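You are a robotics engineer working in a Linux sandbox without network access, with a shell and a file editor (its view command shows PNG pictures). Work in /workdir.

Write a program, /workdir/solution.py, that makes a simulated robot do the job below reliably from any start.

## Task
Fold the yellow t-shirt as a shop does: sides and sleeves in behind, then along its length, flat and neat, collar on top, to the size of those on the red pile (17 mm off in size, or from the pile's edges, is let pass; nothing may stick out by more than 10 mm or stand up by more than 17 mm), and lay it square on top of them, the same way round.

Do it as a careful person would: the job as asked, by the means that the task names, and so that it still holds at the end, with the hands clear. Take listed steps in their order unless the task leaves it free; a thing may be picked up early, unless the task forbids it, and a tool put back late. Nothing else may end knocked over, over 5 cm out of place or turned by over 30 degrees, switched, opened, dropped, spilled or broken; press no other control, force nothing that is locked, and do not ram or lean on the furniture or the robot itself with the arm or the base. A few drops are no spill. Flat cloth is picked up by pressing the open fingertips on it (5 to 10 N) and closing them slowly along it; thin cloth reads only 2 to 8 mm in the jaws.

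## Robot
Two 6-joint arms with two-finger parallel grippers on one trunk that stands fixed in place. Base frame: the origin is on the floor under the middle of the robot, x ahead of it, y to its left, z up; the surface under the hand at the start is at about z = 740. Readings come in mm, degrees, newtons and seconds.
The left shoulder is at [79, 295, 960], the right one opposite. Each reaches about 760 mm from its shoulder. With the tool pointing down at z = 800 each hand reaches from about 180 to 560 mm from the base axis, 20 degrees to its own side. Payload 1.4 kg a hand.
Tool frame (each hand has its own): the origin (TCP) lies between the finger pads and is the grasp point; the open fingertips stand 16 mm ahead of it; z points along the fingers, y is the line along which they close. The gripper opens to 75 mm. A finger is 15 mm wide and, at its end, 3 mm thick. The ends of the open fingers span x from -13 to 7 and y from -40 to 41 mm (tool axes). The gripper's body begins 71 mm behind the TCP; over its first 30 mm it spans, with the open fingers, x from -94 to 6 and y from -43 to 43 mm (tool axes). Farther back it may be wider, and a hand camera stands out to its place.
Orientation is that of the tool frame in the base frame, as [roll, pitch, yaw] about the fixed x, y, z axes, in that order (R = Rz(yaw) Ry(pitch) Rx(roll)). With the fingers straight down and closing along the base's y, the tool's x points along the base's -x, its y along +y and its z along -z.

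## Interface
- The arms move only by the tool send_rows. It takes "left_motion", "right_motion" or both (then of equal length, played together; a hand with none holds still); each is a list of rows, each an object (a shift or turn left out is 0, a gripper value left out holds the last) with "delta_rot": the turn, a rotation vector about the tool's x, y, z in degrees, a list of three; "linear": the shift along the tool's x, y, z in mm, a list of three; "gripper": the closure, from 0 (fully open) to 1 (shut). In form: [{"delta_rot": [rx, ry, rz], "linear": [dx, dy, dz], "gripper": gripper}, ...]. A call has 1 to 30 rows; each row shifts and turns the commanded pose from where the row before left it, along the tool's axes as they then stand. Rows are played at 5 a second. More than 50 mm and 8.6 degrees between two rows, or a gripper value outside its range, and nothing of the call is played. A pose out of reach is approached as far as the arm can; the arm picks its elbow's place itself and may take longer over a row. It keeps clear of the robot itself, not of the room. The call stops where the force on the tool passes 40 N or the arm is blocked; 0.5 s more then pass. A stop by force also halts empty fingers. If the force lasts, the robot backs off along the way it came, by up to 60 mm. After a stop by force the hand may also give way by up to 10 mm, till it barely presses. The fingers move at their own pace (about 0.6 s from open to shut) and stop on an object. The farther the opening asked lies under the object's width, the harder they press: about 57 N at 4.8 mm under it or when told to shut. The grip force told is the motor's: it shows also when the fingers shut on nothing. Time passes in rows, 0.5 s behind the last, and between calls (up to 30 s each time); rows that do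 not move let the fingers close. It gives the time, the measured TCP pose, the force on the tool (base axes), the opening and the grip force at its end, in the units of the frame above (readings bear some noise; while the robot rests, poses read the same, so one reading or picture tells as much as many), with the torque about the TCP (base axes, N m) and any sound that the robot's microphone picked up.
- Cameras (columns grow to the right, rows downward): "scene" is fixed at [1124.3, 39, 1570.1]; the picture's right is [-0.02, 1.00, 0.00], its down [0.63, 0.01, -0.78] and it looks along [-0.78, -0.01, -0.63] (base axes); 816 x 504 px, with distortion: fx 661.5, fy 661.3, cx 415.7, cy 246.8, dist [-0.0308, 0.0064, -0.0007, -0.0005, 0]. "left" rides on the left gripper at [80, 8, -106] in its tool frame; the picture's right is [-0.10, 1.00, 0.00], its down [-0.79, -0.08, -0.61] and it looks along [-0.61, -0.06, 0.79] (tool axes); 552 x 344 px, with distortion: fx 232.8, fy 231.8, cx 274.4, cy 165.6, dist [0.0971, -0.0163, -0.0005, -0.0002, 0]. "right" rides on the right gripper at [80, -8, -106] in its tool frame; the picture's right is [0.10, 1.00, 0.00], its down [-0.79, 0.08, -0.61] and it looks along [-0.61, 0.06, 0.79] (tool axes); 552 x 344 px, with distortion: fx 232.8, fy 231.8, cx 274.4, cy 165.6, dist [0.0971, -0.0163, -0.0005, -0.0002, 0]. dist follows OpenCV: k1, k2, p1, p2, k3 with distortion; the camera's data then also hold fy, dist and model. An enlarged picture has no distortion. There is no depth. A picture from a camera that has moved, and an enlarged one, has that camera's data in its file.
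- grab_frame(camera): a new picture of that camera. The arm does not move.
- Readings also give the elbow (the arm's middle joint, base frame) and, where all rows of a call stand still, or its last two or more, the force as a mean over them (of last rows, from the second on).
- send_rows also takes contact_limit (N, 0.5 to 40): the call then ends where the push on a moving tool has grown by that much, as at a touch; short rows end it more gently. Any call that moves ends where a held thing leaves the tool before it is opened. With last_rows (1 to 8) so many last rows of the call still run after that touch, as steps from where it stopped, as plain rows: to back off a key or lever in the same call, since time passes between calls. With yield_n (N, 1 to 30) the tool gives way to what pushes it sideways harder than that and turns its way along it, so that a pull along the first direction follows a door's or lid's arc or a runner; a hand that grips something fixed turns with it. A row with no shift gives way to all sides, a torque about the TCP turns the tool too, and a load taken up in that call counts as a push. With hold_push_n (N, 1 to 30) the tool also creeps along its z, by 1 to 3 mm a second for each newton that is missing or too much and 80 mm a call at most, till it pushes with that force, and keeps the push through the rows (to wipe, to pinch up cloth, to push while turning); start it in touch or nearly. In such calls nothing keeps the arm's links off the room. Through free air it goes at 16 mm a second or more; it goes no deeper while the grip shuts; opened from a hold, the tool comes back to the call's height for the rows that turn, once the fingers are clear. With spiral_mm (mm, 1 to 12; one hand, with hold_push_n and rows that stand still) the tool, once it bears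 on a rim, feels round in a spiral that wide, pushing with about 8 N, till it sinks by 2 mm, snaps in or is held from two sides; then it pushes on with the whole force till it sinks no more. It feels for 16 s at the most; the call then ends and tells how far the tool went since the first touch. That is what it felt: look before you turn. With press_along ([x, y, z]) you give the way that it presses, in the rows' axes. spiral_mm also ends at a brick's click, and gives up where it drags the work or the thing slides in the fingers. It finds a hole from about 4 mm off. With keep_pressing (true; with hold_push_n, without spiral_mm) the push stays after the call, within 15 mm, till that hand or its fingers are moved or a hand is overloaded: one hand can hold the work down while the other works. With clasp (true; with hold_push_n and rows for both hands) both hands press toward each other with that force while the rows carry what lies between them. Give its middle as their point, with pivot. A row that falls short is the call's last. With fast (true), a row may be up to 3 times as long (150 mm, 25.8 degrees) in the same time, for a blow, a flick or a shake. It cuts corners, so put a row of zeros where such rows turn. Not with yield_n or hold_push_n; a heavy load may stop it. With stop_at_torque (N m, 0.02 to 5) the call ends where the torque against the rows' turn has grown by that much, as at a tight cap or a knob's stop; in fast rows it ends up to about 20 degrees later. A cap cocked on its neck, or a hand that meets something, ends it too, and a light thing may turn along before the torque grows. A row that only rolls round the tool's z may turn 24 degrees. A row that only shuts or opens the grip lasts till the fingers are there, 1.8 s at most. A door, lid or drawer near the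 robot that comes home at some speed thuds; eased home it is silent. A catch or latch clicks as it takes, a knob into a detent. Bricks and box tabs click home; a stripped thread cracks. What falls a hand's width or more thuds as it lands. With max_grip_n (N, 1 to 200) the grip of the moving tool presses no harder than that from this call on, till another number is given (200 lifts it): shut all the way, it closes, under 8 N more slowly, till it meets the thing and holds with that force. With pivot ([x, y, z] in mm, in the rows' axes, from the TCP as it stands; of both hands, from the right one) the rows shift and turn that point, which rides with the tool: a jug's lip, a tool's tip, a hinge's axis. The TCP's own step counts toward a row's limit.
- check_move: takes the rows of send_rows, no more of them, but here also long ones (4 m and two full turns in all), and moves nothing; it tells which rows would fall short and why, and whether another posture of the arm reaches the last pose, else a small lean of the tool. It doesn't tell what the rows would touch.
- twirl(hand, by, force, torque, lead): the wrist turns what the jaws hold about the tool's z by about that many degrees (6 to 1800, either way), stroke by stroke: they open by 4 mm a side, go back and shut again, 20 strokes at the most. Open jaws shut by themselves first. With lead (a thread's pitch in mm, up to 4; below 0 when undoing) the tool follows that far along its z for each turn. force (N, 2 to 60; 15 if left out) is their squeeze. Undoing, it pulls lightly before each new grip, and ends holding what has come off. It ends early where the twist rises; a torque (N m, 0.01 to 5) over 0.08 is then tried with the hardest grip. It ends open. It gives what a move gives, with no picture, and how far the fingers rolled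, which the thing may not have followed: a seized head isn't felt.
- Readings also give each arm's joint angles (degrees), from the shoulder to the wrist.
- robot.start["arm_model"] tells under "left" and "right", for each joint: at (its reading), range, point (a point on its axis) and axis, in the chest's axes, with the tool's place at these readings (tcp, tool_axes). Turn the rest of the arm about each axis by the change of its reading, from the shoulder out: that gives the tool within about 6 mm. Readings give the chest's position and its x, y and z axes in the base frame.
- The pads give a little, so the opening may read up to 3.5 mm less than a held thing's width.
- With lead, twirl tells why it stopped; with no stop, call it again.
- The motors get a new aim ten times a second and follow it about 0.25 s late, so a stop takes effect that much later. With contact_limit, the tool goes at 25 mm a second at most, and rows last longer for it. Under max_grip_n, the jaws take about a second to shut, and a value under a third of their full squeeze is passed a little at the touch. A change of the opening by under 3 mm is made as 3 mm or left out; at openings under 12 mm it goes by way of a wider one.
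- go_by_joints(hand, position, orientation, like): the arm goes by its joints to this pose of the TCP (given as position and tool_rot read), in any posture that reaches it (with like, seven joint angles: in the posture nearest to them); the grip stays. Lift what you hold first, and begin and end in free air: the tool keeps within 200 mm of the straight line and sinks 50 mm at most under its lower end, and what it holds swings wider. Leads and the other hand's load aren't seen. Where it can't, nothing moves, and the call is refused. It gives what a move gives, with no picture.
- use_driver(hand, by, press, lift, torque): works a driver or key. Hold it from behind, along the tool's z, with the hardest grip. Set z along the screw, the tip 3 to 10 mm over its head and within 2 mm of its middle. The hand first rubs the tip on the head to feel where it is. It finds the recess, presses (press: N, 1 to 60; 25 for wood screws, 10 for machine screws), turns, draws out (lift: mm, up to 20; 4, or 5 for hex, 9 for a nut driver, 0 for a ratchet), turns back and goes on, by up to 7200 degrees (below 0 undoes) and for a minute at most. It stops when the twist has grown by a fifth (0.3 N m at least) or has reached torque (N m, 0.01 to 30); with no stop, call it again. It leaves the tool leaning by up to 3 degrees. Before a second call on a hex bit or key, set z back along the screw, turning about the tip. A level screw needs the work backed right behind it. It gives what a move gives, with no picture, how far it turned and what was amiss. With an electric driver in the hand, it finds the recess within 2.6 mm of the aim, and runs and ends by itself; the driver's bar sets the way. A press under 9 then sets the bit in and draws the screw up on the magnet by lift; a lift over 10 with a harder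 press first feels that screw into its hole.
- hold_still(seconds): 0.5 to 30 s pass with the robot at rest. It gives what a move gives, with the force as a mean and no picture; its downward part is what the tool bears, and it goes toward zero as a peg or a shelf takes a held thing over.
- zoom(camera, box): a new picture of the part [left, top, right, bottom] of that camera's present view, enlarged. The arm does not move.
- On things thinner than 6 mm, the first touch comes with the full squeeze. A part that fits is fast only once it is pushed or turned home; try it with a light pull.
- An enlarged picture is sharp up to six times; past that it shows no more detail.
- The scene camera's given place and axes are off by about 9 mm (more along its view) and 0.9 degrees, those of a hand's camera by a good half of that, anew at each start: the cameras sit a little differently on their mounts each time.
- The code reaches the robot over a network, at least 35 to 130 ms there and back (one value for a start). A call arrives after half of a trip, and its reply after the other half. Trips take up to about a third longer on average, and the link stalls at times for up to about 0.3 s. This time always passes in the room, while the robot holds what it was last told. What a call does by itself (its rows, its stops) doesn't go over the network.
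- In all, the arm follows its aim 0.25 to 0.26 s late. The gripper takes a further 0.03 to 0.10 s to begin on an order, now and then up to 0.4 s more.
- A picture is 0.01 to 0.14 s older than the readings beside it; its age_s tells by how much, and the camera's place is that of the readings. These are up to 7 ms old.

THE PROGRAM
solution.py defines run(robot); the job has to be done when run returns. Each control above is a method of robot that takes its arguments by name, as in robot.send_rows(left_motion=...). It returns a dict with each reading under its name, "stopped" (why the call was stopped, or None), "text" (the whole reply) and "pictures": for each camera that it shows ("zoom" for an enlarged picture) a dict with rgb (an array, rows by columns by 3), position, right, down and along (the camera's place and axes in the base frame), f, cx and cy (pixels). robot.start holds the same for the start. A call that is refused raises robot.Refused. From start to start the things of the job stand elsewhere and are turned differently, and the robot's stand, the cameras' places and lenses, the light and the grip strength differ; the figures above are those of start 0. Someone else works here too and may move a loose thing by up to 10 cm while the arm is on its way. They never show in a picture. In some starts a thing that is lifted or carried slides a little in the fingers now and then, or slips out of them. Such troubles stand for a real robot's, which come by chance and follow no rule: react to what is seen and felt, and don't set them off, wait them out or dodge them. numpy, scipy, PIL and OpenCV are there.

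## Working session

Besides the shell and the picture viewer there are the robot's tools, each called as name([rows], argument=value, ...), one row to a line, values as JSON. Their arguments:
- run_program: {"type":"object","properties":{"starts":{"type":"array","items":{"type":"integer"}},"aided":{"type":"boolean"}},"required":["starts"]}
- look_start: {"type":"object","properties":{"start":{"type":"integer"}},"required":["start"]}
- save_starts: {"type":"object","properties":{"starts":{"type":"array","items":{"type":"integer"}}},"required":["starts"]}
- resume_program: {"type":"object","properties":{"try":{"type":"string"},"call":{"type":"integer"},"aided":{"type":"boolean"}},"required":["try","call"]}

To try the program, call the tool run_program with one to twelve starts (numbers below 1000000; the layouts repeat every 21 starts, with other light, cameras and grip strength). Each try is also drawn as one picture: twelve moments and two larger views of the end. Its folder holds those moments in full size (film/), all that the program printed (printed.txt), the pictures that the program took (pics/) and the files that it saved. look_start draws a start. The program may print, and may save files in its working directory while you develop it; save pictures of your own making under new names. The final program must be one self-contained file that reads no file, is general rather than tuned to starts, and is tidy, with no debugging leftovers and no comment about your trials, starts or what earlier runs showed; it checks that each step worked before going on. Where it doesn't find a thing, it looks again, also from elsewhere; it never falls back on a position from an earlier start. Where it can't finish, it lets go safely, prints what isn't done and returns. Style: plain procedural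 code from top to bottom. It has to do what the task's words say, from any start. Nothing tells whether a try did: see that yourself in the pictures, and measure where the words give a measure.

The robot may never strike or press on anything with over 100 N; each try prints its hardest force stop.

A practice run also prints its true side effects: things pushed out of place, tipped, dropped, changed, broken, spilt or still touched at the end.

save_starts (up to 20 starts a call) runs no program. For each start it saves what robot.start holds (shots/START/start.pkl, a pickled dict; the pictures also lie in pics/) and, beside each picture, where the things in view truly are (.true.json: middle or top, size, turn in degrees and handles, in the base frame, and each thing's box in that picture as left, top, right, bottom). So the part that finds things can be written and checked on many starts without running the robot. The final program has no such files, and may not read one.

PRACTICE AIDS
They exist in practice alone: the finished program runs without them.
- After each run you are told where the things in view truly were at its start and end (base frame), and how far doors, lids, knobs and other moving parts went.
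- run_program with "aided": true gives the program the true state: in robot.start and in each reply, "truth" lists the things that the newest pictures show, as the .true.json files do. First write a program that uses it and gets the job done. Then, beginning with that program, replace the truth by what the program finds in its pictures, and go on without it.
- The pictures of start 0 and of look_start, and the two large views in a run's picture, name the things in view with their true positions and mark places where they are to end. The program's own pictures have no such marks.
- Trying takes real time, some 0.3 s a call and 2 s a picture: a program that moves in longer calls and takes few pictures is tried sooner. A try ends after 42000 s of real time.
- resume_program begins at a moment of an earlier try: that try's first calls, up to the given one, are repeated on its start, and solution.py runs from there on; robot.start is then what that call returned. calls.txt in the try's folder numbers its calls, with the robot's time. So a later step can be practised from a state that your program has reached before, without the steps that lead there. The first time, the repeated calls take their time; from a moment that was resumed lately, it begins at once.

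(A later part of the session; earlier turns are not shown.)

```bash
cd /workdir/dev; sed -n 36,100p parts/p2_sight.py; cat parts/p2z_shape.py parts/p3_hands.py
```

```text
def colour_masks(rgb, cast):
    """Three layers: where a picture shows the table, the yellow shirt and the red shirts."""
    over_red, over_blue, light = tints(rgb)
    over_red, over_blue = over_red - cast[0], over_blue - cast[1]
    table = (over_red + over_blue > 0.16) & (over_red > -0.01) & (over_blue > 0.02) & (over_blue < 0.33) & (light > 45)
    yellow = (over_blue >= 0.33) & (over_red > -0.08 - 0.3 * over_blue) & (over_red < 0.1)
    red = (over_red < -0.25) & (over_blue < 0.12)
    return np.dstack([table, yellow, red]).astype(np.uint8) * 255


def rays(lens, pixels):
    """Directions, in the camera's axes, in which these pixels look."""
    matrix = np.array([[lens["f"], 0, lens["cx"]], [0, lens.get("fy", lens["f"]), lens["cy"]], [0, 0, 1]])
    flat = cv2.undistortPoints(np.asarray(pixels, float).reshape(-1, 1, 2), matrix,
                               np.asarray(lens.get("dist", np.zeros(5)), float))
    return unit(at_height(flat[:, 0], 1.0))


def pixels_of(lens, points):
    """Where points, given in the camera's axes, show in its picture."""
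    x, y = (np.clip(points[..., i] / np.maximum(points[..., 2], 1e-3), -3, 3) for i in (0, 1))
    k1, k2, p1, p2 = (float(k) for k in lens.get("dist", np.zeros(5))[:4])
    r2 = np.minimum(x * x + y * y, 3)
    bulge = 1 + k1 * r2 + k2 * r2 * r2
    return np.stack([lens["cx"] + lens["f"] * (x * bulge + 2 * p1 * x * y + p2 * (r2 + 2 * x * x)),
                     lens["cy"] + lens.get("fy", lens["f"]) * (y * bulge + p1 * (r2 + 2 * y * y) + 2 * p2 * x * y)], -1)


def on_level(place, directions, z):
    return (place + directions * (z - place[2]) / np.minimum(directions[..., 2:], -1e-3))[..., :2]


def told_pose(picture):
    axes = np.c_[picture["right"], picture["down"], picture["along"]]
    return np.array(picture["position"], float), Rotation.from_matrix(axes).as_matrix()


def table_rim(lens, table, hidden):
    """Short stretches of the table's rim in a picture, each as the rays to its two ends."""
    _, labels, stats, _ = cv2.connectedComponentsWithStats(cv2.morphologyEx(table, cv2.MORPH_OPEN, disk(2)))
    table = ((stats[:, 4] > 1500)[labels] & (labels > 0)).astype(np.uint8)
    contours = [c[:, 0] for c in cv2.findContours(table, cv2.RETR_EXTERNAL, cv2.CHAIN_APPROX_NONE)[0]]
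    if not contours:
        return np.zeros((0, 2, 3))
    usable = np.pad(~hidden[4:-4, 4:-4], 4)
    ends = [rays(lens, ndimage.gaussian_filter1d(c.astype(float), 2, axis=0, mode="wrap")[::12]) for c in contours]
    flat = [(e[:, :2] / e[:, 2:] * lens["f"]).astype(np.float32) for e in ends]
    hull = cv2.convexHull(np.vstack(flat))
    stretches = []
    for contour, end, points in zip(contours, ends, flat):
        good = usable[contour[::12, 1], contour[::12, 0]] & [cv2.pointPolygonTest(hull, p.tolist(), True) < 4 for p in points]
        stretches.append(np.stack([end[:-1], end[1:]], 1)[good[:-1] & good[1:]])
    return np.vstack(stretches)


def fingertip_pixels(bot, hand):
    """Where the open fingertips show: the tops of what stays dark in all of a hand's pictures. NaN if unclear."""
    place, axes = bot.mounts[hand]
    found = np.full((2, 2), np.nan)
    for finger, (x, y) in enumerate(pixels_of(bot.lenses[hand], (FINGERTIPS - place) @ axes).astype(int)):
        light = np.percentile([view.rgb[y - 24:y + 24, x - 28:x + 28, 1] for view in bot.views if view.camera == hand], 75, 0)
        labels, _ = ndimage.label(light < (np.median(light[:8]) + np.percentile(light[-8:], 15)) / 2)
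        rows, columns = np.nonzero((labels > 0) & (labels == labels[-1, light[-1].argmin()]))
        if len(rows) > 20 and rows[0] > 0:
            found[finger] = x - 28 + columns[:5].mean(), y - 24.5 + rows[:5].mean()
# ---------------------------------------------------------------- the shirt's shape

# One half of the flat shirt's outline in its own frame: x toward the collar, from the collar's top.
SHIRT_LENGTH, HALF_WIDTH = 430.0, 155.0
HALF_SHIRT = np.array([[-16.0, 0], [-12, 30], [0, 53], [-38, 134], [-72, 190], [-109, 243], [-189, 201], [-173, 157],
                       [-SHIRT_LENGTH, HALF_WIDTH], [-SHIRT_LENGTH, 0]])
SLEEVE_TIP, HEM_CORNER = HALF_SHIRT[5], HALF_SHIRT[8]
SHIRT_CORNERS = np.vstack([HALF_SHIRT, HALF_SHIRT[-2::-1] * [1, -1]])
SHIRT_RIM = np.vstack([between(a, b, length(b - a) / 7) for a, b in zip(SHIRT_CORNERS, SHIRT_CORNERS[1:])])
RIM_X, RIM_Y = SHIRT_RIM[:, 0], np.abs(SHIRT_RIM[:, 1])
TOP_RIM = RIM_X > -200
COLLAR_RIM = RIM_X > -22
HEM_RIM = RIM_X < -270
BODY_RIM = (RIM_X < -215) | COLLAR_RIM
CUFF_RIM = (SHIRT_RIM[:, 1] > 0) & (SHIRT_RIM @ [-0.47, 0.88] > 238) & TOP_RIM


def mirrored(point):
    return np.array([point, point]) * [[1, 1], [1, -1]]


def outward(outline, reach):
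    """Bearings of a counter-clockwise outline's outer side."""
    return bearing(np.roll(outline, -reach, 0) - np.roll(outline, reach, 0)) - 90


def rim_gaps(shirt, pose, rim=SHIRT_RIM):
    """For each point of a model's rim: how far outside the shirt it lies, and how well it lies on the outline (0 to 1)."""
    places = to_table(pose, rim)
    nearest = cKDTree(shirt.outline).query(places)[1]
    skew = wrap(outward(shirt.outline, 3)[nearest] - outward(rim, 2) - pose[2])
    gaps = map_value(shirt.distance, places)
    return gaps, np.exp(-(gaps / 9) ** 2 - (skew / 30) ** 2)


def settle_pose(shirt, pose, points):
    return least_squares(lambda p: map_value(shirt.distance, to_table(p, points)), pose, loss="cauchy", f_scale=4,
                         x_scale=[1, 1, 0.3], diff_step=None, max_nfev=25).x


def match_rim(shirt, part, rim=SHIRT_RIM):
    """The pose in which a part of a model's rim lies best on the shirt's outline, and the share of it that does."""
    outline, bearings = shirt.outline[::2], outward(shirt.outline, 3)[::2]
    points, middle = rim[part], rim[part].mean(0)
    corner = outline.mean(0) - 600
    peaks = []
    for angle in np.arange(0, 360, 3.0):
        seen, model = np.nonzero(np.abs(wrap(bearings[:, None] - outward(rim, 2)[part] - angle)) < 20)
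        cells = np.clip((outline[seen] - to_table(np.array([0, 0, angle]), points[model] - middle) - corner) / 6, 0, 199).astype(int)
        votes = cv2.GaussianBlur(np.bincount(cells @ [200, 1], minlength=40000).reshape(200, 200).astype(np.float32), (0, 0), 1.1)
        place = corner + 6 * (np.array(np.unravel_index(votes.argmax(), votes.shape)) + 0.5)
        peaks.append((votes.max(), np.r_[to_table(np.r_[place, angle], -middle), angle]))
    heights = np.array([height for height, _ in peaks])
    summits = np.flatnonzero(heights == ndimage.maximum_filter1d(heights, 7, mode="wrap"))
    poses = [settle_pose(shirt, peaks[i][1], points) for i in summits[np.argsort(-heights[summits])[:5]]]
    shares = [rim_gaps(shirt, pose, rim)[1][part].mean() for pose in poses]
    return poses[np.argmax(shares)], max(shares)


def covered(shirt, points):
    return (map_value(shirt.distance, points) < 0).mean()


def cloth_around(shirt, radius):
    """For each point of the outline, the share of a disk round it that is cloth: a quarter at a square corner."""
    counts = cKDTree(shirt.points).query_ball_point(shirt.outline, radius, return_length=True)
    return counts * CELL ** 2 / (np.pi * radius ** 2)


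def tip_near(shirt, place, reach):
    """The sharpest point of the outline near a place; None if the outline has no tip there."""
    distance = length(shirt.outline - place)
    bluntness = np.where(distance < reach, cloth_around(shirt, 40), 1)
    best = np.argmin(bluntness + 0.001 * distance)
    return shirt.outline[best] if bluntness[best] < 0.38 else None


def grip_at_tip(shirt, tip):
    """Where to pinch a tip of the outline, and the bearing along which the jaws should close."""
    inward = unit(shirt.points[length(shirt.points - tip) < 40].mean(0) - tip)
    return tip + PINCH.inset * inward, bearing(inward) + PINCH.across


def measure_folded(shape, pose):
    """A folded shirt near a pose whose x runs toward the collar: the pose of its middle, and its length and width."""
    for _ in range(3):
        x, y = from_table(pose, shape.outline).T
        facing = wrap(outward(shape.outline, 4) - pose[2])
        along = (x > x.min() + 25) & (x < x.max() - 45)
        left, right = along & (np.abs(facing - 90) < 40), along & (np.abs(facing + 90) < 40)
        bottom = (np.abs(facing) > 140) & (x < x.min() + 30)
        if min(left.sum(), right.sum(), bottom.sum()) < 5:
            raise GiveUp("the folded shirt has no clear edges")
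        slopes = [np.polyfit(x[side], y[side], 1)[0] for side in (left, right)]
        low, high = np.array([np.median(x[bottom]), np.median(y[right])]), np.array([x.max(), np.median(y[left])])
        pose = np.r_[to_table(pose, (low + high) / 2), pose[2] + np.degrees(np.mean(slopes))]
    return pose, high - low
# ---------------------------------------------------------------- handling cloth

PINCH = SimpleNamespace(opening=36.0, force=7.0, inset=18.0, across=0.0, drop=12.0)
PINCH_LEANS = np.array([-30.0, -15, 0, 10, 20, 28, 35, 40, 44])
# Ways to hold a hand that carries cloth: its lean away from the shoulder, its lean sideways and its roll.
STANCES = np.array(list(itertools.product(range(-30, 121, 15), range(-40, 41, 20), range(-120, 121, 15))), float)
UNFIT = 100.0                                            # the strain of a posture that can't be taken


def off_box(points, low, high):
    """Distance from points to a box, below 0 inside."""
    outside = np.maximum(low - points, points - high)
    return length(np.maximum(outside, 0)) + np.minimum(outside.max(-1), 0)


def off_pile(bot, points):
    return off_box(from_table(bot.pile.pose, points), -bot.pile.size / 2, bot.pile.size / 2)


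def off_platform(points):
    return off_box(points, PLATFORM[0, :2], PLATFORM[1, :2])


def lying_room(bot, points):
    """How far points lie inside the part of the table that is free and can be seen."""
    return np.minimum(np.minimum(table_room(bot, points) + 10, off_pile(bot, points) - 10), off_platform(points) + 20)


def pinching_room(bot, hand, points, jaws=None):
    """How far points lie inside the part of the table where a hand can pinch, with its jaws along any bearing or a given one."""
    way = points - bot.arms[hand].root[:2]
    reach = 662 if jaws is None else 545 + 117 * np.abs(wrap(bearing(way) - jaws, 180)) / 90
    return np.min([reach - length(way), off_platform(points) - 40, table_room(bot, points) - 20, off_pile(bot, points) - 35], 0)


def laying_room(bot, hand, points):
    """How far points lie inside the part of the table where a hand can put cloth down."""
    radius = length(points - bot.arms[hand].root[:2])
    return np.min([720 - radius, off_platform(points) - 40, off_pile(bot, points) - 35], 0)


def pair_room(bot, places):
    """Roughly the room between the arms with their hands at these places, by hand; below 0 where they meet or cross."""
    rooms = []
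    for hand in HANDS:
        root = bot.arms[hand].root[:2]
        way, other = places[hand] - root, places[OTHER[hand]] - root
        along = np.clip((other * way).sum(-1) / length(way) ** 2, 0, 1)[..., None]
        behind = SIDE[hand] * wrap(bearing(other) - bearing(way)) > 0
        rooms.append(np.where(behind, -1, 1) * length(other - along * way))
    return np.where(np.maximum(*rooms) > 0, np.abs(rooms).min(0), -50) - 120


def ease(*rooms):
    """One figure for several margins, each given for a few points: the less, the easier."""
    return sum((np.exp(-np.maximum(room, 0) / 25) + np.maximum(-room, 0) / 4).sum(tuple(range(1, room.ndim))) for room in rooms)


def lifting_room(bot, hand, tips):
    return np.minimum(765 - length(tips - bot.arms[hand].root), length(tips[..., :2] - bot.arms[hand].root[:2]) - 190)


def strain(bot, hand, q, others=None):
    """How ill postures suit an arm, by the room left to its joints and around its links."""
    arm = bot.arms[hand]
    balls = arm_balls(arm, q)
    gap = room_around(balls, np.where(off_pile(bot, balls[..., :2]) < BALL_RADII, bot.pile.top, bot.table_z))
    if others is not None:
        gap = np.minimum(gap, room_between(balls, others))
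    room = joint_room(arm, q)
    return 3 * np.exp(-np.maximum(room, 0) / 7) + 3 * np.exp(-np.maximum(gap, 0) / 15) + UNFIT * ((room < 2) | (gap < 7))


def pinch_posture(bot, hand, point, jaws, slack, others=None):
    """The best posture with both fingertips on the table at a point, and its strain.

    The jaws should close along the bearing `jaws`; to miss that by `slack` degrees counts as a strain of 1.
    """
    miss, lean = (x.ravel() for x in np.meshgrid(np.arange(0, 360, 10.0), PINCH_LEANS))
    tips = at_height(point, bot.table_z + 7 * np.abs(np.sin(np.radians(lean))))
    q = joints_for(bot.arms[hand], tips, pointing_down(jaws + 90 + miss, lean))
    cost = strain(bot, hand, q, others) + (wrap(miss, 180) / slack) ** 2 + 0.5 * (lean / 40) ** 2 + 0.3 * (q[:, 5] / 90) ** 2
    return q[cost.argmin()], cost.min()


def stance_tools(arm, tips, stances):
    lean, sideways, roll = np.moveaxis(stances, -1, 0)
    return turn(2, bearing(tips - arm.root)) @ (turn(1, 180 - lean) @ turn(0, sideways) @ turn(2, roll))


def turn_about_vertical(tools, first):
    m = tools @ first.T
    return np.degrees(np.arctan2(m[..., 1, 0] - m[..., 0, 1], m[..., 0, 0] + m[..., 1, 1]))


def plan_carry(bot, hand, start, tips, turns, slack, others=None):
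    """Postures that take a hand from `start` through these places of its tip, and their worst strain.

    The hand keeps its fingers down as far as it can, and turns about the vertical by `turns`, to within `slack`.
    """
    arm = bot.arms[hand]
    tools = stance_tools(arm, tips[:, None], STANCES)
    q = joints_for(arm, tips[:, None], tools)
    strains = strain(bot, hand, q, None if others is None else others[:, None])
    costs = (strains + 0.5 * (1 + tools[..., 2, 2])
             + (wrap(turn_about_vertical(tools, tip_pose(arm, start)[1]) - np.reshape(turns, (-1, 1))) / slack) ** 2)
    kept = np.argsort(costs, 1)[:, :250]
    total, last, links = np.zeros(1), start[None], []
    for postures, cost, keep in zip(q, costs, kept):
        steps = total + (((postures[keep, None] - last) / 30) ** 2).sum(-1)
        links.append(steps.argmin(1))
        total, last = steps.min(1) + cost[keep], postures[keep]
    chosen = [total.argmin()]
    for link in links[:0:-1]:
        chosen.insert(0, link[chosen[0]])
    stances = STANCES[kept[np.arange(len(tips)), chosen]]
    rough, smooth = (joints_for(arm, tips, stance_tools(arm, tips, s))
                     for s in (stances, ndimage.gaussian_filter1d(stances, 0.8, axis=0, mode="nearest")))
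    path = np.where(strain(bot, hand, smooth, others)[:, None] < UNFIT, smooth, rough)
    return path, strain(bot, hand, path, others).max()


def plan_move(bot, grips, tracks, turns, slack):
    """Postures to pinch at `grips` (point, bearing of the jaws, its slack) and to carry along `tracks`, for one or two hands."""
    best = None
    for order in itertools.permutations(grips):
        move = SimpleNamespace(starts={}, paths={}, strain=0, opening=PINCH.opening)
        idle = OTHER[order[0]]
        others = None if idle in grips else np.repeat(arm_balls(bot.arms[idle], PARKED)[None], len(tracks[order[0]]) + 1, 0)
        for hand in order:
            move.starts[hand], first = pinch_posture(bot, hand, *grips[hand], None if others is None else others[0])
            move.paths[hand], worst = plan_carry(bot, hand, move.starts[hand], tracks[hand], turns, slack,
                                                 None if others is None else others[1:])
            move.strain += first + worst
            others = arm_balls(bot.arms[hand], np.vstack([move.starts[hand], move.paths[hand]]))
        if best is None or move.strain < best.strain:
            best = move
        if best.strain < 6:
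            break
    return best


def backed_off(bot, hand, q, height):
    """The posture q with the hand raised, and drawn back along its fingers as far as the arm needs."""
    arm = bot.arms[hand]
    tip, tool = tip_pose(arm, q)
    share = np.linspace(0, 1, 5)[:, None]
    options = joints_for(arm, tip + height * ((1 - share) * [0, 0, 1] + share * tool[:, 2] / min(tool[2, 2], -0.6)), tool)
    return options[np.argmin(strain(bot, hand, options) + share[:, 0])]


def holding(bot, hand):
    return 0.8 < bot.reply[hand + "_gripper_width"] < 25


def shifted(bot, hand, q, shift):
    tip, tool = tip_pose(bot.arms[hand], q)
    return joints_for(bot.arms[hand], tip + shift, tool)


def pinch(bot, postures, opening, inward=None):
    """Press the open fingertips on the cloth and close them slowly. Tells whether all hands hold cloth.

    With `inward`, the finger on that side stays where it is, so that the cloth behind it isn't dragged.
    """
    travel(bot, {hand: backed_off(bot, hand, postures[hand], 130) if hand in postures else PARKED for hand in HANDS}, opening)
    regain_aim(bot)
    openings = [None] * 4 + list(np.linspace(opening, 13, 4)[1:]) + [0, None]
    closed = np.r_[0, 0, opening - np.linspace(opening, 13, 4)[1:], opening - 4, opening - 4]
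    forces = PINCH.force + 0.15 * np.arange(-3, 4)
    paths = {}
    for hand, q in postures.items():
        jaws = tip_pose(bot.arms[hand], q)[1][:, 1]
        slide = np.zeros(3) if inward is None else jaws * (jaws[:2] @ inward) / 2
        paths[hand] = [backed_off(bot, hand, q, 30), backed_off(bot, hand, q, 4)] + [
            pushing(bot.arms[hand], shifted(bot, hand, q, slide * gone), [0, 0, -force]) for force, gone in zip(forces, closed)]
    return play(bot, paths, openings, np.r_[260, [130] * 8]) and all(holding(bot, hand) for hand in postures)


def let_go(bot, hands):
    """Open the fingers and lift the hands off the cloth."""
    postures = {hand: joints_aimed(bot, hand) for hand in hands}
    play(bot, {hand: [backed_off(bot, hand, q, height) for height in (0.5, 1, 25, 80, 160)] for hand, q in postures.items()},
         [40], np.array([150, 150, 150, 300, 450]))


def carry_out(bot, move):
    """Pinch, carry and let go. Tells whether the cloth stayed in the fingers all the way."""
    done = (pinch(bot, move.starts, move.opening) and play(bot, move.paths, speed=move.speeds)
            and all(holding(bot, hand) for hand in move.paths))
    let_go(bot, move.paths)
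    return done
```

```bash
cd /workdir/dev; cat parts/p4_spread.py parts/p5_fold.py x3.py
```

```text
# ---------------------------------------------------------------- spreading the shirt

LONGEST_HANG = 520.0
SIDE_GRIPS = np.array([SLEEVE_TIP - [4, 17], HEM_CORNER + [13, -13]])
LOOP = 20.0                                              # pinched cloth comes to lie so far beyond the hand that lays it


def find_pile(bot, near=None):
    seen = find_patch(bot, 2, bot.table_z + 33, near, "red pile")
    centre, size, angle = cv2.minAreaRect(seen.outline.astype(np.float32))
    pose = np.r_[centre, angle + 90 * (size[1] > size[0])]
    corners = to_table(pose, [[x * max(size) / 2, y] for x in (1, -1) for y in np.linspace(-0.4, 0.4, 17) * min(size)])
    shoulders_ahead = np.diff(map_value(seen.distance, corners).reshape(2, -1).mean(1))[0] < 0
    pose, size = measure_folded(seen, pose + [0, 0, 0 if shoulders_ahead else 180])
    bot.pile = SimpleNamespace(pose=pose, size=size, top=bot.table_z + 42)


def find_shirt(bot, near=None, height=3):
    return find_patch(bot, 1, bot.table_z + height, near, "yellow shirt")


def all_lays(bot):
    """Places on the table, each with every way to head for it: x, y and bearing."""
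    lays = np.mgrid[0:860:20, -840:841:20, 0:360:7.5].reshape(3, -1).T
    return lays[(table_room(bot, lays[:, :2]) > 0) & (np.max([laying_room(bot, hand, lays[:, :2]) for hand in HANDS], 0) > -20)]


def placed(lays, points):
    """Points given in the frames of many lays, as places on the table."""
    points = np.asarray(points, float)
    along = heading(lays[:, None, 2])
    return lays[:, None, :2] + along * points[:, :1] + along[..., ::-1] * [-1, 1] * points[:, 1:]


def two_grips_cost(bot, lays, points, hands=HANDS):
    """How hard it is to pinch two points of each lay at once, the first with one of these hands."""
    first, second = np.moveaxis(placed(lays, points), 1, 0)
    return np.min([ease(pinching_room(bot, hand, first), pinching_room(bot, OTHER[hand], second),
                        pair_room(bot, {hand: first, OTHER[hand]: second})) for hand in hands], 0)


def lift_and_lay(bot, first, lay, hang):
    """Places through which the middle of what is held goes up and is then drawn out toward `lay`, and the share of the way up."""
    top = lay[:2] - (hang - 10) * heading(lay[2])
    share = np.linspace(0, 1, 7)[1:, None]
    up = at_height(first + (top - first) * share ** 1.3, bot.table_z + (hang + 15) * (1 - (1 - share[:, 0]) ** 1.3))
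    down = between(up[-1], at_height(lay[:2], bot.table_z + PINCH.drop), 7)
    return np.vstack([at_height(first, bot.table_z + 30), up, down]), np.r_[0, share[:, 0], np.ones(7)]


def plan_draw_out(bot, grip):
    """The move that lifts the shirt at one grip and lays it out in a line, so that its lowest point trails."""
    lays = all_lays(bot)
    lying = [[-x, y] for x in (120, 300, 470) for y in (-90, 90)]
    lays = lays[lying_room(bot, placed(lays, lying)).min(1) > -60]
    top = placed(lays, [[10 - LONGEST_HANG, 0]])[:, 0]
    common = ease(lying_room(bot, placed(lays, lying)), off_platform(top) - 40) + length(top - grip[0]) / 1500
    common += sum(two_grips_cost(bot, lays, [[0, 0], [-far, side]]) for far, side in ((410, 40), (480, -40))) / 2
    options = []
    for hand in HANDS:
        cost = common + ease(laying_room(bot, hand, lays[:, :2]), pinching_room(bot, hand, grip[0][None]),
                             lifting_room(bot, hand, at_height(top, bot.table_z + LONGEST_HANG + 15)))
        options += [(cost[i], hand, lays[i]) for i in np.argsort(cost)[:40:13]]
    for cost, hand, lay in sorted(options, key=lambda option: option[0]):
        track, _ = lift_and_lay(bot, grip[0], lay, LONGEST_HANG)
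        move = plan_move(bot, {hand: grip + (50,)}, {hand: track}, np.zeros(len(track)), 1000)
        if move.strain < UNFIT:
            move.lay, move.lying, move.cost = lay, to_table(lay, lying + [[20, 0], [-LONGEST_HANG, 0]]), cost
            move.speeds = np.r_[150, [480] * 6, [380] * 5, 260, 260]
            return move


def plan_spread(bot, grips, span, hang, lying, wanted, then=None):
    """The move that lifts the shirt at two grips, stretches it and lays it out behind the hands.

    `lying` are points of the cloth in the frame of a lay in which the first grip ends on the left.
    `wanted(lays, side)` gives the further cost of each lay, where the first grip ends on that side (1 left).
    `then(lay, side)` may give tracks along which the two hands go on.
    """
    options = []
    for side in (1, -1):
        lays = all_lays(bot)
        rooms = lying_room(bot, placed(lays, lying * [1, side]))
        lays, rooms = lays[rooms.min(1) > -50], rooms[rooms.min(1) > -50]
        ends, tops = (placed(lays, mirrored([x, side * span / 2])) for x in (0, 10 - hang))
        common = ease(rooms, off_platform(tops) - 25) + wanted(lays, side)
        for hands in (HANDS, HANDS[::-1]):
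            ahead = 90 * SIDE[hands[0]]
            swing = wrap(lays[:, 2] + 90 * side - ahead) - wrap(bearing(grips[0][0] - grips[1][0]) - ahead)
            cost = common + 0.5 * (swing / 120) ** 2
            for places in ([grip[0][None] for grip in grips], np.moveaxis(tops, 1, 0), np.moveaxis(ends, 1, 0)):
                cost = cost + ease(pair_room(bot, dict(zip(hands, places))))
            for i, hand in enumerate(hands):
                cost = cost + ease(pinching_room(bot, hand, grips[i][0][None]) + 10, laying_room(bot, hand, ends[:, i]),
                                   lifting_room(bot, hand, at_height(tops[:, i], bot.table_z + hang + 15)) + 10)
            options += [(cost[i], hands, side, lays[i], swing[i]) for i in np.argsort(cost)[:60:15]]
    for cost, hands, side, lay, swing in sorted(options, key=lambda option: option[0])[:6]:
        apart = grips[0][0] - grips[1][0]
        middles, share = lift_and_lay(bot, (grips[0][0] + grips[1][0]) / 2, lay, hang)
        halves = at_height(heading(bearing(apart) + swing * share) * (span * share + length(apart) * (1 - share))[:, None] / 2, 0)
        tracks = np.array([middles + halves, middles - halves])
        further = then and then(lay, side)
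        if further is not None:
            tracks = np.concatenate([tracks, further], 1)
        extra = tracks.shape[1] - len(share)
        move = plan_move(bot, {hand: grip + (50,) for hand, grip in zip(hands, grips)}, dict(zip(hands, tracks)),
                         swing * np.r_[share, np.ones(extra)], 70)
        if move.strain < UNFIT:
            move.lay, move.side, move.lying, move.cost, move.folds = lay, side, to_table(lay, lying * [1, side]), cost, extra > 0
            move.speeds = np.r_[150, [380] * 6, [330] * 5, 200, 200, [220] * extra]
            return move


def plan_by_ends(bot, shirt, ends):
    """Spread a shirt that lies in a line by its two ends, of which the first is taken for a cuff."""
    span = length(ends[0] - ends[1]) - 2 * PINCH.inset + 30
    lying = np.array([[x, y] for x, half in ((10, 250), (-160, 200), (-310, 140)) for y in (half, -half)], float)

    def wanted(lays, side):
        return sum(share * two_grips_cost(bot, lays, [[0, way * span / 2], [-285, way * 125]]) for share, way in ((0.75, -side), (0.25, side)))

    return plan_spread(bot, [grip_at_tip(shirt, end) for end in ends], span, 320, lying, wanted)


def plan_by_side(bot, shirt, tips, side, face_up):
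    """Lay the shirt out flat by the sleeve tip and hem corner on one side (1 left, seen toward the collar).

    If it comes to lie face down, that side is folded in before the hands let go.
    """
    frame = np.r_[SIDE_GRIPS.mean(0), bearing(SIDE_GRIPS[0] - SIDE_GRIPS[1]) + 90]
    span = length(SIDE_GRIPS[0] - SIDE_GRIPS[1]) + 5

    def in_lay(points):
        return from_table(frame, points) * [1, -1] + [LOOP, 0]

    def poses_of(lays, way):
        origin, ahead = np.moveaxis(placed(lays, in_lay([[0, 0], [1, 0]]) * [1, way]), 1, 0)
        return np.c_[origin, bearing(ahead - origin)]

    def face_down(way):
        return face_up is not None and face_up == (way == side)

    def wanted(lays, way):
        poses = poses_of(lays, way)
        again = [two_grips_cost(bot, poses, SIDE_GRIPS * [1, y]) for y in (way, -way)]
        if face_down(way):
            return folding_cost(bot, poses, [way] if bot.fold_back else [1, -1]) + 0.1 * again[0]
        return 8 + np.minimum(*again)

    def then(lay, way):
        if face_down(way) and bot.fold_back:
            pose = poses_of(lay[None], way)[0]
            starts = to_table(lay, mirrored([0, way * span / 2]))
            ends = to_table(pose, from_table(pose, starts) * [1, -1] + [0, -way * 2 * SIDE_FOLD])
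            return [arc(bot, start, end, PINCH.drop) for start, end in zip(starts, ends)]

    lying = in_lay(np.vstack([mirrored(point) for point in HALF_SHIRT[[2, 5, 8]]]))
    move = plan_spread(bot, [grip_at_tip(shirt, tip) for tip in tips], span, -lying[:, 0].min(), lying, wanted, then)
    if move:
        move.pose = poses_of(move.lay[None], move.side)[0]
    return move
# ---------------------------------------------------------------- folding

FOLDED = np.array([222.0, 185.0])
SIDE_FOLD = FOLDED[1] / 2 + 4                            # the hand's way is mirrored about a line so far from the middle
CUFF_GRIP = np.array([-143.0, 209.0])
FOLD_GRIP = SimpleNamespace(inset=6.0, opening=44.0, hang=195.0, beyond=22.0)


def arc(bot, start, end, first_height=0.0, last_height=16.0):
    """A flat arc that turns a flap over without pulling at the cloth that lies."""
    share = np.linspace(0, 1, 9)[1:]
    heights = first_height + (last_height - first_height) * share + (10 + 0.3 * length(end - start)) * np.sin(np.pi * share)
    return at_height(start + (end - start) * (1 - np.cos(np.pi * share[:, None])) / 2, bot.table_z + heights)


def plan_pull(bot, grips, ends, last_height=16.0):
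    """The move that pinches at one or two grips and turns the cloth over to these ends; None if no arm can."""
    tracks = [arc(bot, grip[0], end, 0, last_height) for grip, end in zip(grips, ends)]
    moves = [plan_move(bot, {hand: grip + (35,) for hand, grip in zip(hands, grips)}, dict(zip(hands, tracks)), np.zeros(len(tracks[0])), 25)
             for hands in itertools.permutations(HANDS, len(grips))]
    move = min(moves, key=lambda move: move.strain)
    move.speeds, move.way = 220, unit(ends[0] - grips[0][0])
    return move if move.strain < UNFIT else None


def carrier(bot):
    return min(HANDS, key=lambda hand: length(bot.pile.pose[:2] - bot.arms[hand].root[:2]))


def folding_cost(bot, poses, sides):
    """How hard it is to fold these sides of a shirt that lies face down at these poses, then its length, and to pick it up."""
    def pull_cost(start, end):
        start, end = np.moveaxis(placed(poses, [start, end]), 1, 0)
        return np.min([ease(pinching_room(bot, hand, start), laying_room(bot, hand, end)) for hand in HANDS], 0)

    cost = sum(pull_cost(CUFF_GRIP * [1, side], [CUFF_GRIP[0], side * (2 * SIDE_FOLD - CUFF_GRIP[1])]) for side in sides)
    fold = placed(poses, [[-FOLDED[0], 0]])[:, 0]
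    return cost + pull_cost([14 - SHIRT_LENGTH, 0], [-40, 0]) + ease(pinching_room(bot, carrier(bot), fold, poses[:, 2]))


def straight_edge(shirt, pose, side):
    """The folded edge on one side of a pose, as the pose of its point beside the collar; None if it isn't straight."""
    x, y = from_table(pose, shirt.outline).T
    on_edge = (side * y > 20) & (x > 25 - SHIRT_LENGTH) & (x < -45)
    if on_edge.sum() < 40:
        return None
    slope, offset = np.polyfit(x[on_edge], y[on_edge], 1)
    if np.std(y[on_edge] - slope * x[on_edge]) < 8:
        return np.r_[to_table(pose, [0, offset]), pose[2] + np.degrees(np.arctan(slope))]


def plan_onto_pile(bot, fold, turn_over, aim):
    """The move that takes the folded shirt at its fold (a pose, x toward the collar) and lays that at the pose `aim` on the pile."""
    hand, hang, top = carrier(bot), FOLD_GRIP.hang, bot.pile.top
    root = bot.arms[hand].root[:2]
    grip = to_table(fold, [FOLD_GRIP.inset, 0])
    up = [at_height(to_table(fold, [x, 0]), bot.table_z + z) for x, z in ((10, 25), (40, 90), (85, 165), (125, hang + 30))]
    swing = wrap(aim[2] - fold[2] + 180 * turn_over)
    best = None
    for margin, way in itertools.product((25, -20, -60), sorted([swing, swing - np.sign(swing) * 360], key=abs)):
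        down = [at_height(to_table(aim, [FOLD_GRIP.beyond + x, 0]), top + z) for x, z in
                [(hang + margin, hang + 40), (hang + margin, hang), (0.75 * hang + 25, 0.75 * hang), (0.5 * hang + 25, 0.5 * hang),
                 (0.25 * hang + 25, 0.27 * hang), (25, 25), (0, 14)]]
        down[2][:2] = to_table(aim, [FOLD_GRIP.beyond + min(0.75 * hang + 25, hang + margin), 0])
        share = np.linspace(0, 1, 7)[1:-1]
        first, last = up[-1][:2] - root, down[0][:2] - root
        radii = length(first) + (length(last) - length(first)) * share
        across = at_height(root + radii[:, None] * heading(bearing(first) + wrap(bearing(last) - bearing(first)) * share), top + hang + 45)
        turns = way * np.r_[np.zeros(len(up)), share, np.ones(len(down))]
        move = plan_move(bot, {hand: (grip, fold[2], 8)}, {hand: np.vstack([up, across, down])}, turns, 6)
        twist_left = wrap(turn_about_vertical(*tip_pose(bot.arms[hand], np.array([move.paths[hand][-1], move.starts[hand]]))[1]) - way)
        move.cost = move.strain + (25 - margin) / 25 + (twist_left / 6) ** 2
        if best is None or move.cost < best.cost:
            best = move
        if best.cost < 4:
            break
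    best.opening, best.speeds = FOLD_GRIP.opening, np.r_[120, [250] * 3, [300] * 6, 150, [200] * 4, 100]
    return best if best.strain < UNFIT else None
import os; os.environ["OPENBLAS_NUM_THREADS"]="1"
import sys; sys.path.insert(0,'/workdir/dev')
from dbg import *
def look(bot,name,near,height=3,**k):
    s=find_shirt(bot,near,height); keep(bot.robot,bot,name,s,**k); return s
def true_face(bot,pose):
    c=np.array(things(bot.robot,'yellow')[0]['own_corners'])[:,:2]
    y=from_table(pose,c)[:,1]
    return bool(y[3]>y[2])
def collar_zoom(bot,pose,tag):
    pts=at_height(to_table(pose,[[x,y] for x in (10,-90) for y in (-80,80)]),bot.table_z+3)
    for again in range(2):
        qual={h:sight_quality(bot,h,joints_now(bot,h)[None],pts).min() for h in HANDS}; h=max(qual,key=qual.get)
        if qual[h]>0.6 or again: break
        look_at(bot,pts[:,:2],[])
    v=snap(bot,h); C,A=camera_pose(bot,v); px=pixels_of(v.lens,(pts-C)@A)
    box=np.clip(np.r_[px.min(0)-4,px.max(0)+4],0,[551,343,551,343]).astype(int).tolist()
    try: p=bot.robot.zoom(camera=h,box=box)['pictures']['zoom']
    except Exception as e: print('zoom',e); return
    bot.robot.note('collar',bot=slim(bot),hand=h,q=v.q,pose=pose,face=true_face(bot,pose),tag=tag)
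def do(bot,move,name,inward=None,mirror=False):
    print('MOVE',name,'strain %.1f'%move.strain,'cost',getattr(move,'cost',None),getattr(move,'lay',''),{h:(tip_pose(bot.arms[h],move.starts[h])[0],tip_pose(bot.arms[h],move.paths[h][-1])[0]) for h in move.paths})
    ok=pinch(bot,move.starts,move.opening,inward)
    for h in move.paths:
        bot.robot.grab_frame(camera=h); off=tip_now(bot,h)-tip_pose(bot.arms[h],move.starts[h])[0]; print('  got',h,off)
        if mirror:
            off[2]=0; w=np.r_[move.way,0]; shift=off-2*w*(off@w); n=len(move.paths[h])
            move.paths[h]=shifted(bot,h,move.paths[h],off+(shift-off)*np.linspace(0,1,n+1)[1:,None])
    if ok:
        n=len(move.paths[h]); cuts={'side':[0,7,14,n],'carry':[0,4,11,14,n]}.get(name,[0,n//2,n]); sp=np.broadcast_to(move.speeds,n)
        for a,b in zip(cuts,cuts[1:]):
            if b>a and ok:
                ok=play(bot,{h:p[a:b] for h,p in move.paths.items()},speed=sp[a:b]) and all(holding(bot,h) for h in move.paths)
                bot.robot.grab_frame(camera='scene')
        for h in move.paths: bot.robot.grab_frame(camera=h); print('  laid',h,tip_now(bot,h)-tip_pose(bot.arms[h],move.paths[h][-1])[0])
    let_go(bot,move.paths); print('  carried',ok)
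    return ok
def inside(pose,x0,x1,half): return to_table(pose,np.mgrid[x0:x1:15,-half:half+1:15].reshape(2,-1).T)
def spread(bot,V):
    shirt=look(bot,'heap',None,8); last=None; kind=None
    for step in range(9):
        move=None
        if kind=='side':
            pose,share=match_rim(shirt,SHIRT_RIM[:,1]*last.side>-40) if last.folds else match_rim(shirt,RIM_X<1)
            print('FLAT',pose,share,'planned',last.pose,'folds',last.folds)
            bot.robot.note('flat',pose=pose,share=share)
            if share>0.62:
                collar_zoom(bot,pose,'flat')
                if last.folds: return shirt,pose,[last.side]
                if not true_face(bot,pose): return shirt,pose,[-last.side,last.side]
        if kind in('ends','side') or step>0 and len(shirt.points)*4>85000:
            top,ts=match_rim(shirt,TOP_RIM); hem,hs=match_rim(shirt,HEM_RIM); cov=covered(shirt,inside(top,-170,-45,120))
            print('MATCH top %.2f cov %.2f hem %.2f'%(ts,cov,hs))
            for pose,good in sorted([(top,ts-0.42 if cov>0.9 else -1),(hem,hs-0.72)],key=lambda x:-x[1]):
                if good<0 or move: continue
                collar_zoom(bot,pose,'top' if pose is top else 'hem'); opts=[]
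                for side in (1,-1):
                    tips=[tip_near(shirt,to_table(pose,p*[1,side]),r) for p,r in ((SLEEVE_TIP,50),(HEM_CORNER,70))]
                    print(' tips',side,tips)
                    if all(t is not None for t in tips) and 265<length(tips[0]-tips[1])<385:
                        PINCH.across=V.across; opts.append(plan_by_side(bot,shirt,tips,side,true_face(bot,pose))); PINCH.across=0
                opts=[m for m in opts if m]
                if opts: move=min(opts,key=lambda m:m.cost); new='side'
        if not move and kind=='draw':
            x=from_table(last.lay,shirt.outline)[:,0]; ends=[shirt.outline[x.argmax()],shirt.outline[x.argmin()]]
            ends=[e if (t:=tip_near(shirt,e,25)) is None else t for e in ends]; print('LINE',length(ends[0]-ends[1]))
            if length(ends[0]-ends[1])>435: move=plan_by_ends(bot,shirt,ends); new='ends'
        if not move:
            blunt=cloth_around(shirt,40)+np.maximum(25-np.max([pinching_room(bot,h,shirt.outline) for h in HANDS],0),0)/100
            if kind=='draw': blunt+=0.001*(from_table(last.lay,shirt.outline)[:,0]-x.min())
            if kind is None:
                pose,share=match_rim(shirt,CUFF_RIM); blunt+=0.004*np.min([length(shirt.outline-c) for c in to_table(pose,HALF_SHIRT[5:7])],0)
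            move=plan_draw_out(bot,grip_at_tip(shirt,shirt.outline[blunt.argmin()])); new='draw'
        ok=do(bot,move,new); last=move; kind=new if ok else 'failed'
        shirt=look(bot,f'{new} {ok}',move.lying if ok else shirt.outline,6 if new=='draw' else 3,marks=[tip_pose(bot.arms[h],move.paths[h][-1])[0] for h in move.paths],lines=[to_table(move.pose,SHIRT_CORNERS)] if new=='side' else [])
    raise GiveUp('not spread')
@guarded
def run(robot):
    v=[1,2,4,5,6,7,8,9,10,12,15,18].index(start_no()%21)
    V=SimpleNamespace(back=v%2==1,cuff=['anchor','across','plain'][v%3],small=(v//2)%2==1,collar_over=v in(3,4,10),across=90 if v in(2,5,8,11) else 0); print(V)
    bot=wake(robot); bot.fold_back=V.back; survey(bot); find_pile(bot); print('PILE',bot.pile,things(robot,'red'))
    shirt,pose,sides=spread(bot,V)
    opening,inset=(26,12) if V.small else (36,17)
    for side in sides:
        line=np.r_[to_table(pose,[0,side*FOLDED[1]/2]),pose[2]]
        if side==sides[-1]:
            edge=straight_edge(shirt,pose,-side); print('EDGE',None if edge is None else (from_table(pose,edge[:2]),from_table(pose,to_table(edge,[-430,0]))))
            if edge is not None and abs(edge[2]-pose[2])<5: line=np.r_[to_table(edge,[0,side*FOLDED[1]]),edge[2]]
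        cuff=to_table(pose,[-149,222*side]); near=shirt.outline[length(shirt.outline-cuff).argmin()]
        inward=unit(shirt.points[length(shirt.points-near)<35].mean(0)-near); grip=near+inset*inward; print('CUFF',length(near-cuff))
        anchor=V.cuff=='anchor'; ref=grip+inward*(opening/2-2) if anchor else grip
        end=to_table(line,from_table(line,grip)*[1,-1]+[0,8*side])
        move=plan_pull(bot,[(grip,bearing(inward)+90*(V.cuff=='across'))],[end]); move.opening=opening
        ok=do(bot,move,'sleeve',inward if anchor else None,True)
        shirt=look(bot,f'sleeve {V.cuff} {opening}',shirt.outline,7,lines=[to_table(pose,SHIRT_CORNERS),to_table(line,[[0,0],[-430,0]])],marks=[grip,end])
    strip,size=measure_folded(shirt,np.r_[to_table(pose,[-215,0]),pose[2]]); print('STRIP',strip,size)
    top=np.r_[to_table(strip,[size[0]/2,0]),strip[2]]; F=FOLDED[0]+5
    if V.collar_over: a=-16-inset; b=-2*F-a
    else: a=inset-size[0]; b=-2*F-a
    grip,end=to_table(top,[[a,0],[b,0]])
    move=plan_pull(bot,[(grip,top[2])],[end],20); move.opening=opening
    ok=do(bot,move,'length',move.way if V.cuff!='plain' else None,True)
    shirt=look(bot,f'length {V.collar_over}',shirt.outline,10,lines=[to_table(top,[[0,92],[-222,92],[-222,-92],[0,-92]])],marks=[grip,end])
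    guess=np.r_[to_table(top,[-333,0]),top[2]+180] if V.collar_over else np.r_[to_table(top,[-111,0]),top[2]]
    pack,size=measure_folded(shirt,guess); print('PACK',pack,size)
    fold=np.r_[to_table(pack,[-size[0]/2,0]),pack[2]]
    aim=np.r_[to_table(bot.pile.pose,[-size[0]/2,0]),bot.pile.pose[2]]
    move=plan_onto_pile(bot,fold,not V.collar_over,aim)
    ok=do(bot,move,'carry')
    box=to_table(bot.pile.pose,bot.pile.size/2*[[1,1],[1,-1],[-1,-1],[-1,1],[1,1]])
    shirt=look(bot,'placed',box,52,lines=[box],marks=[tip_pose(bot.arms[h],move.paths[h][-1])[0] for h in move.paths])
    pack,size=measure_folded(shirt,bot.pile.pose); print('PLACED',from_table(bot.pile.pose,pack[:2]),pack[2]-bot.pile.pose[2],size,things(robot,'red'))
```

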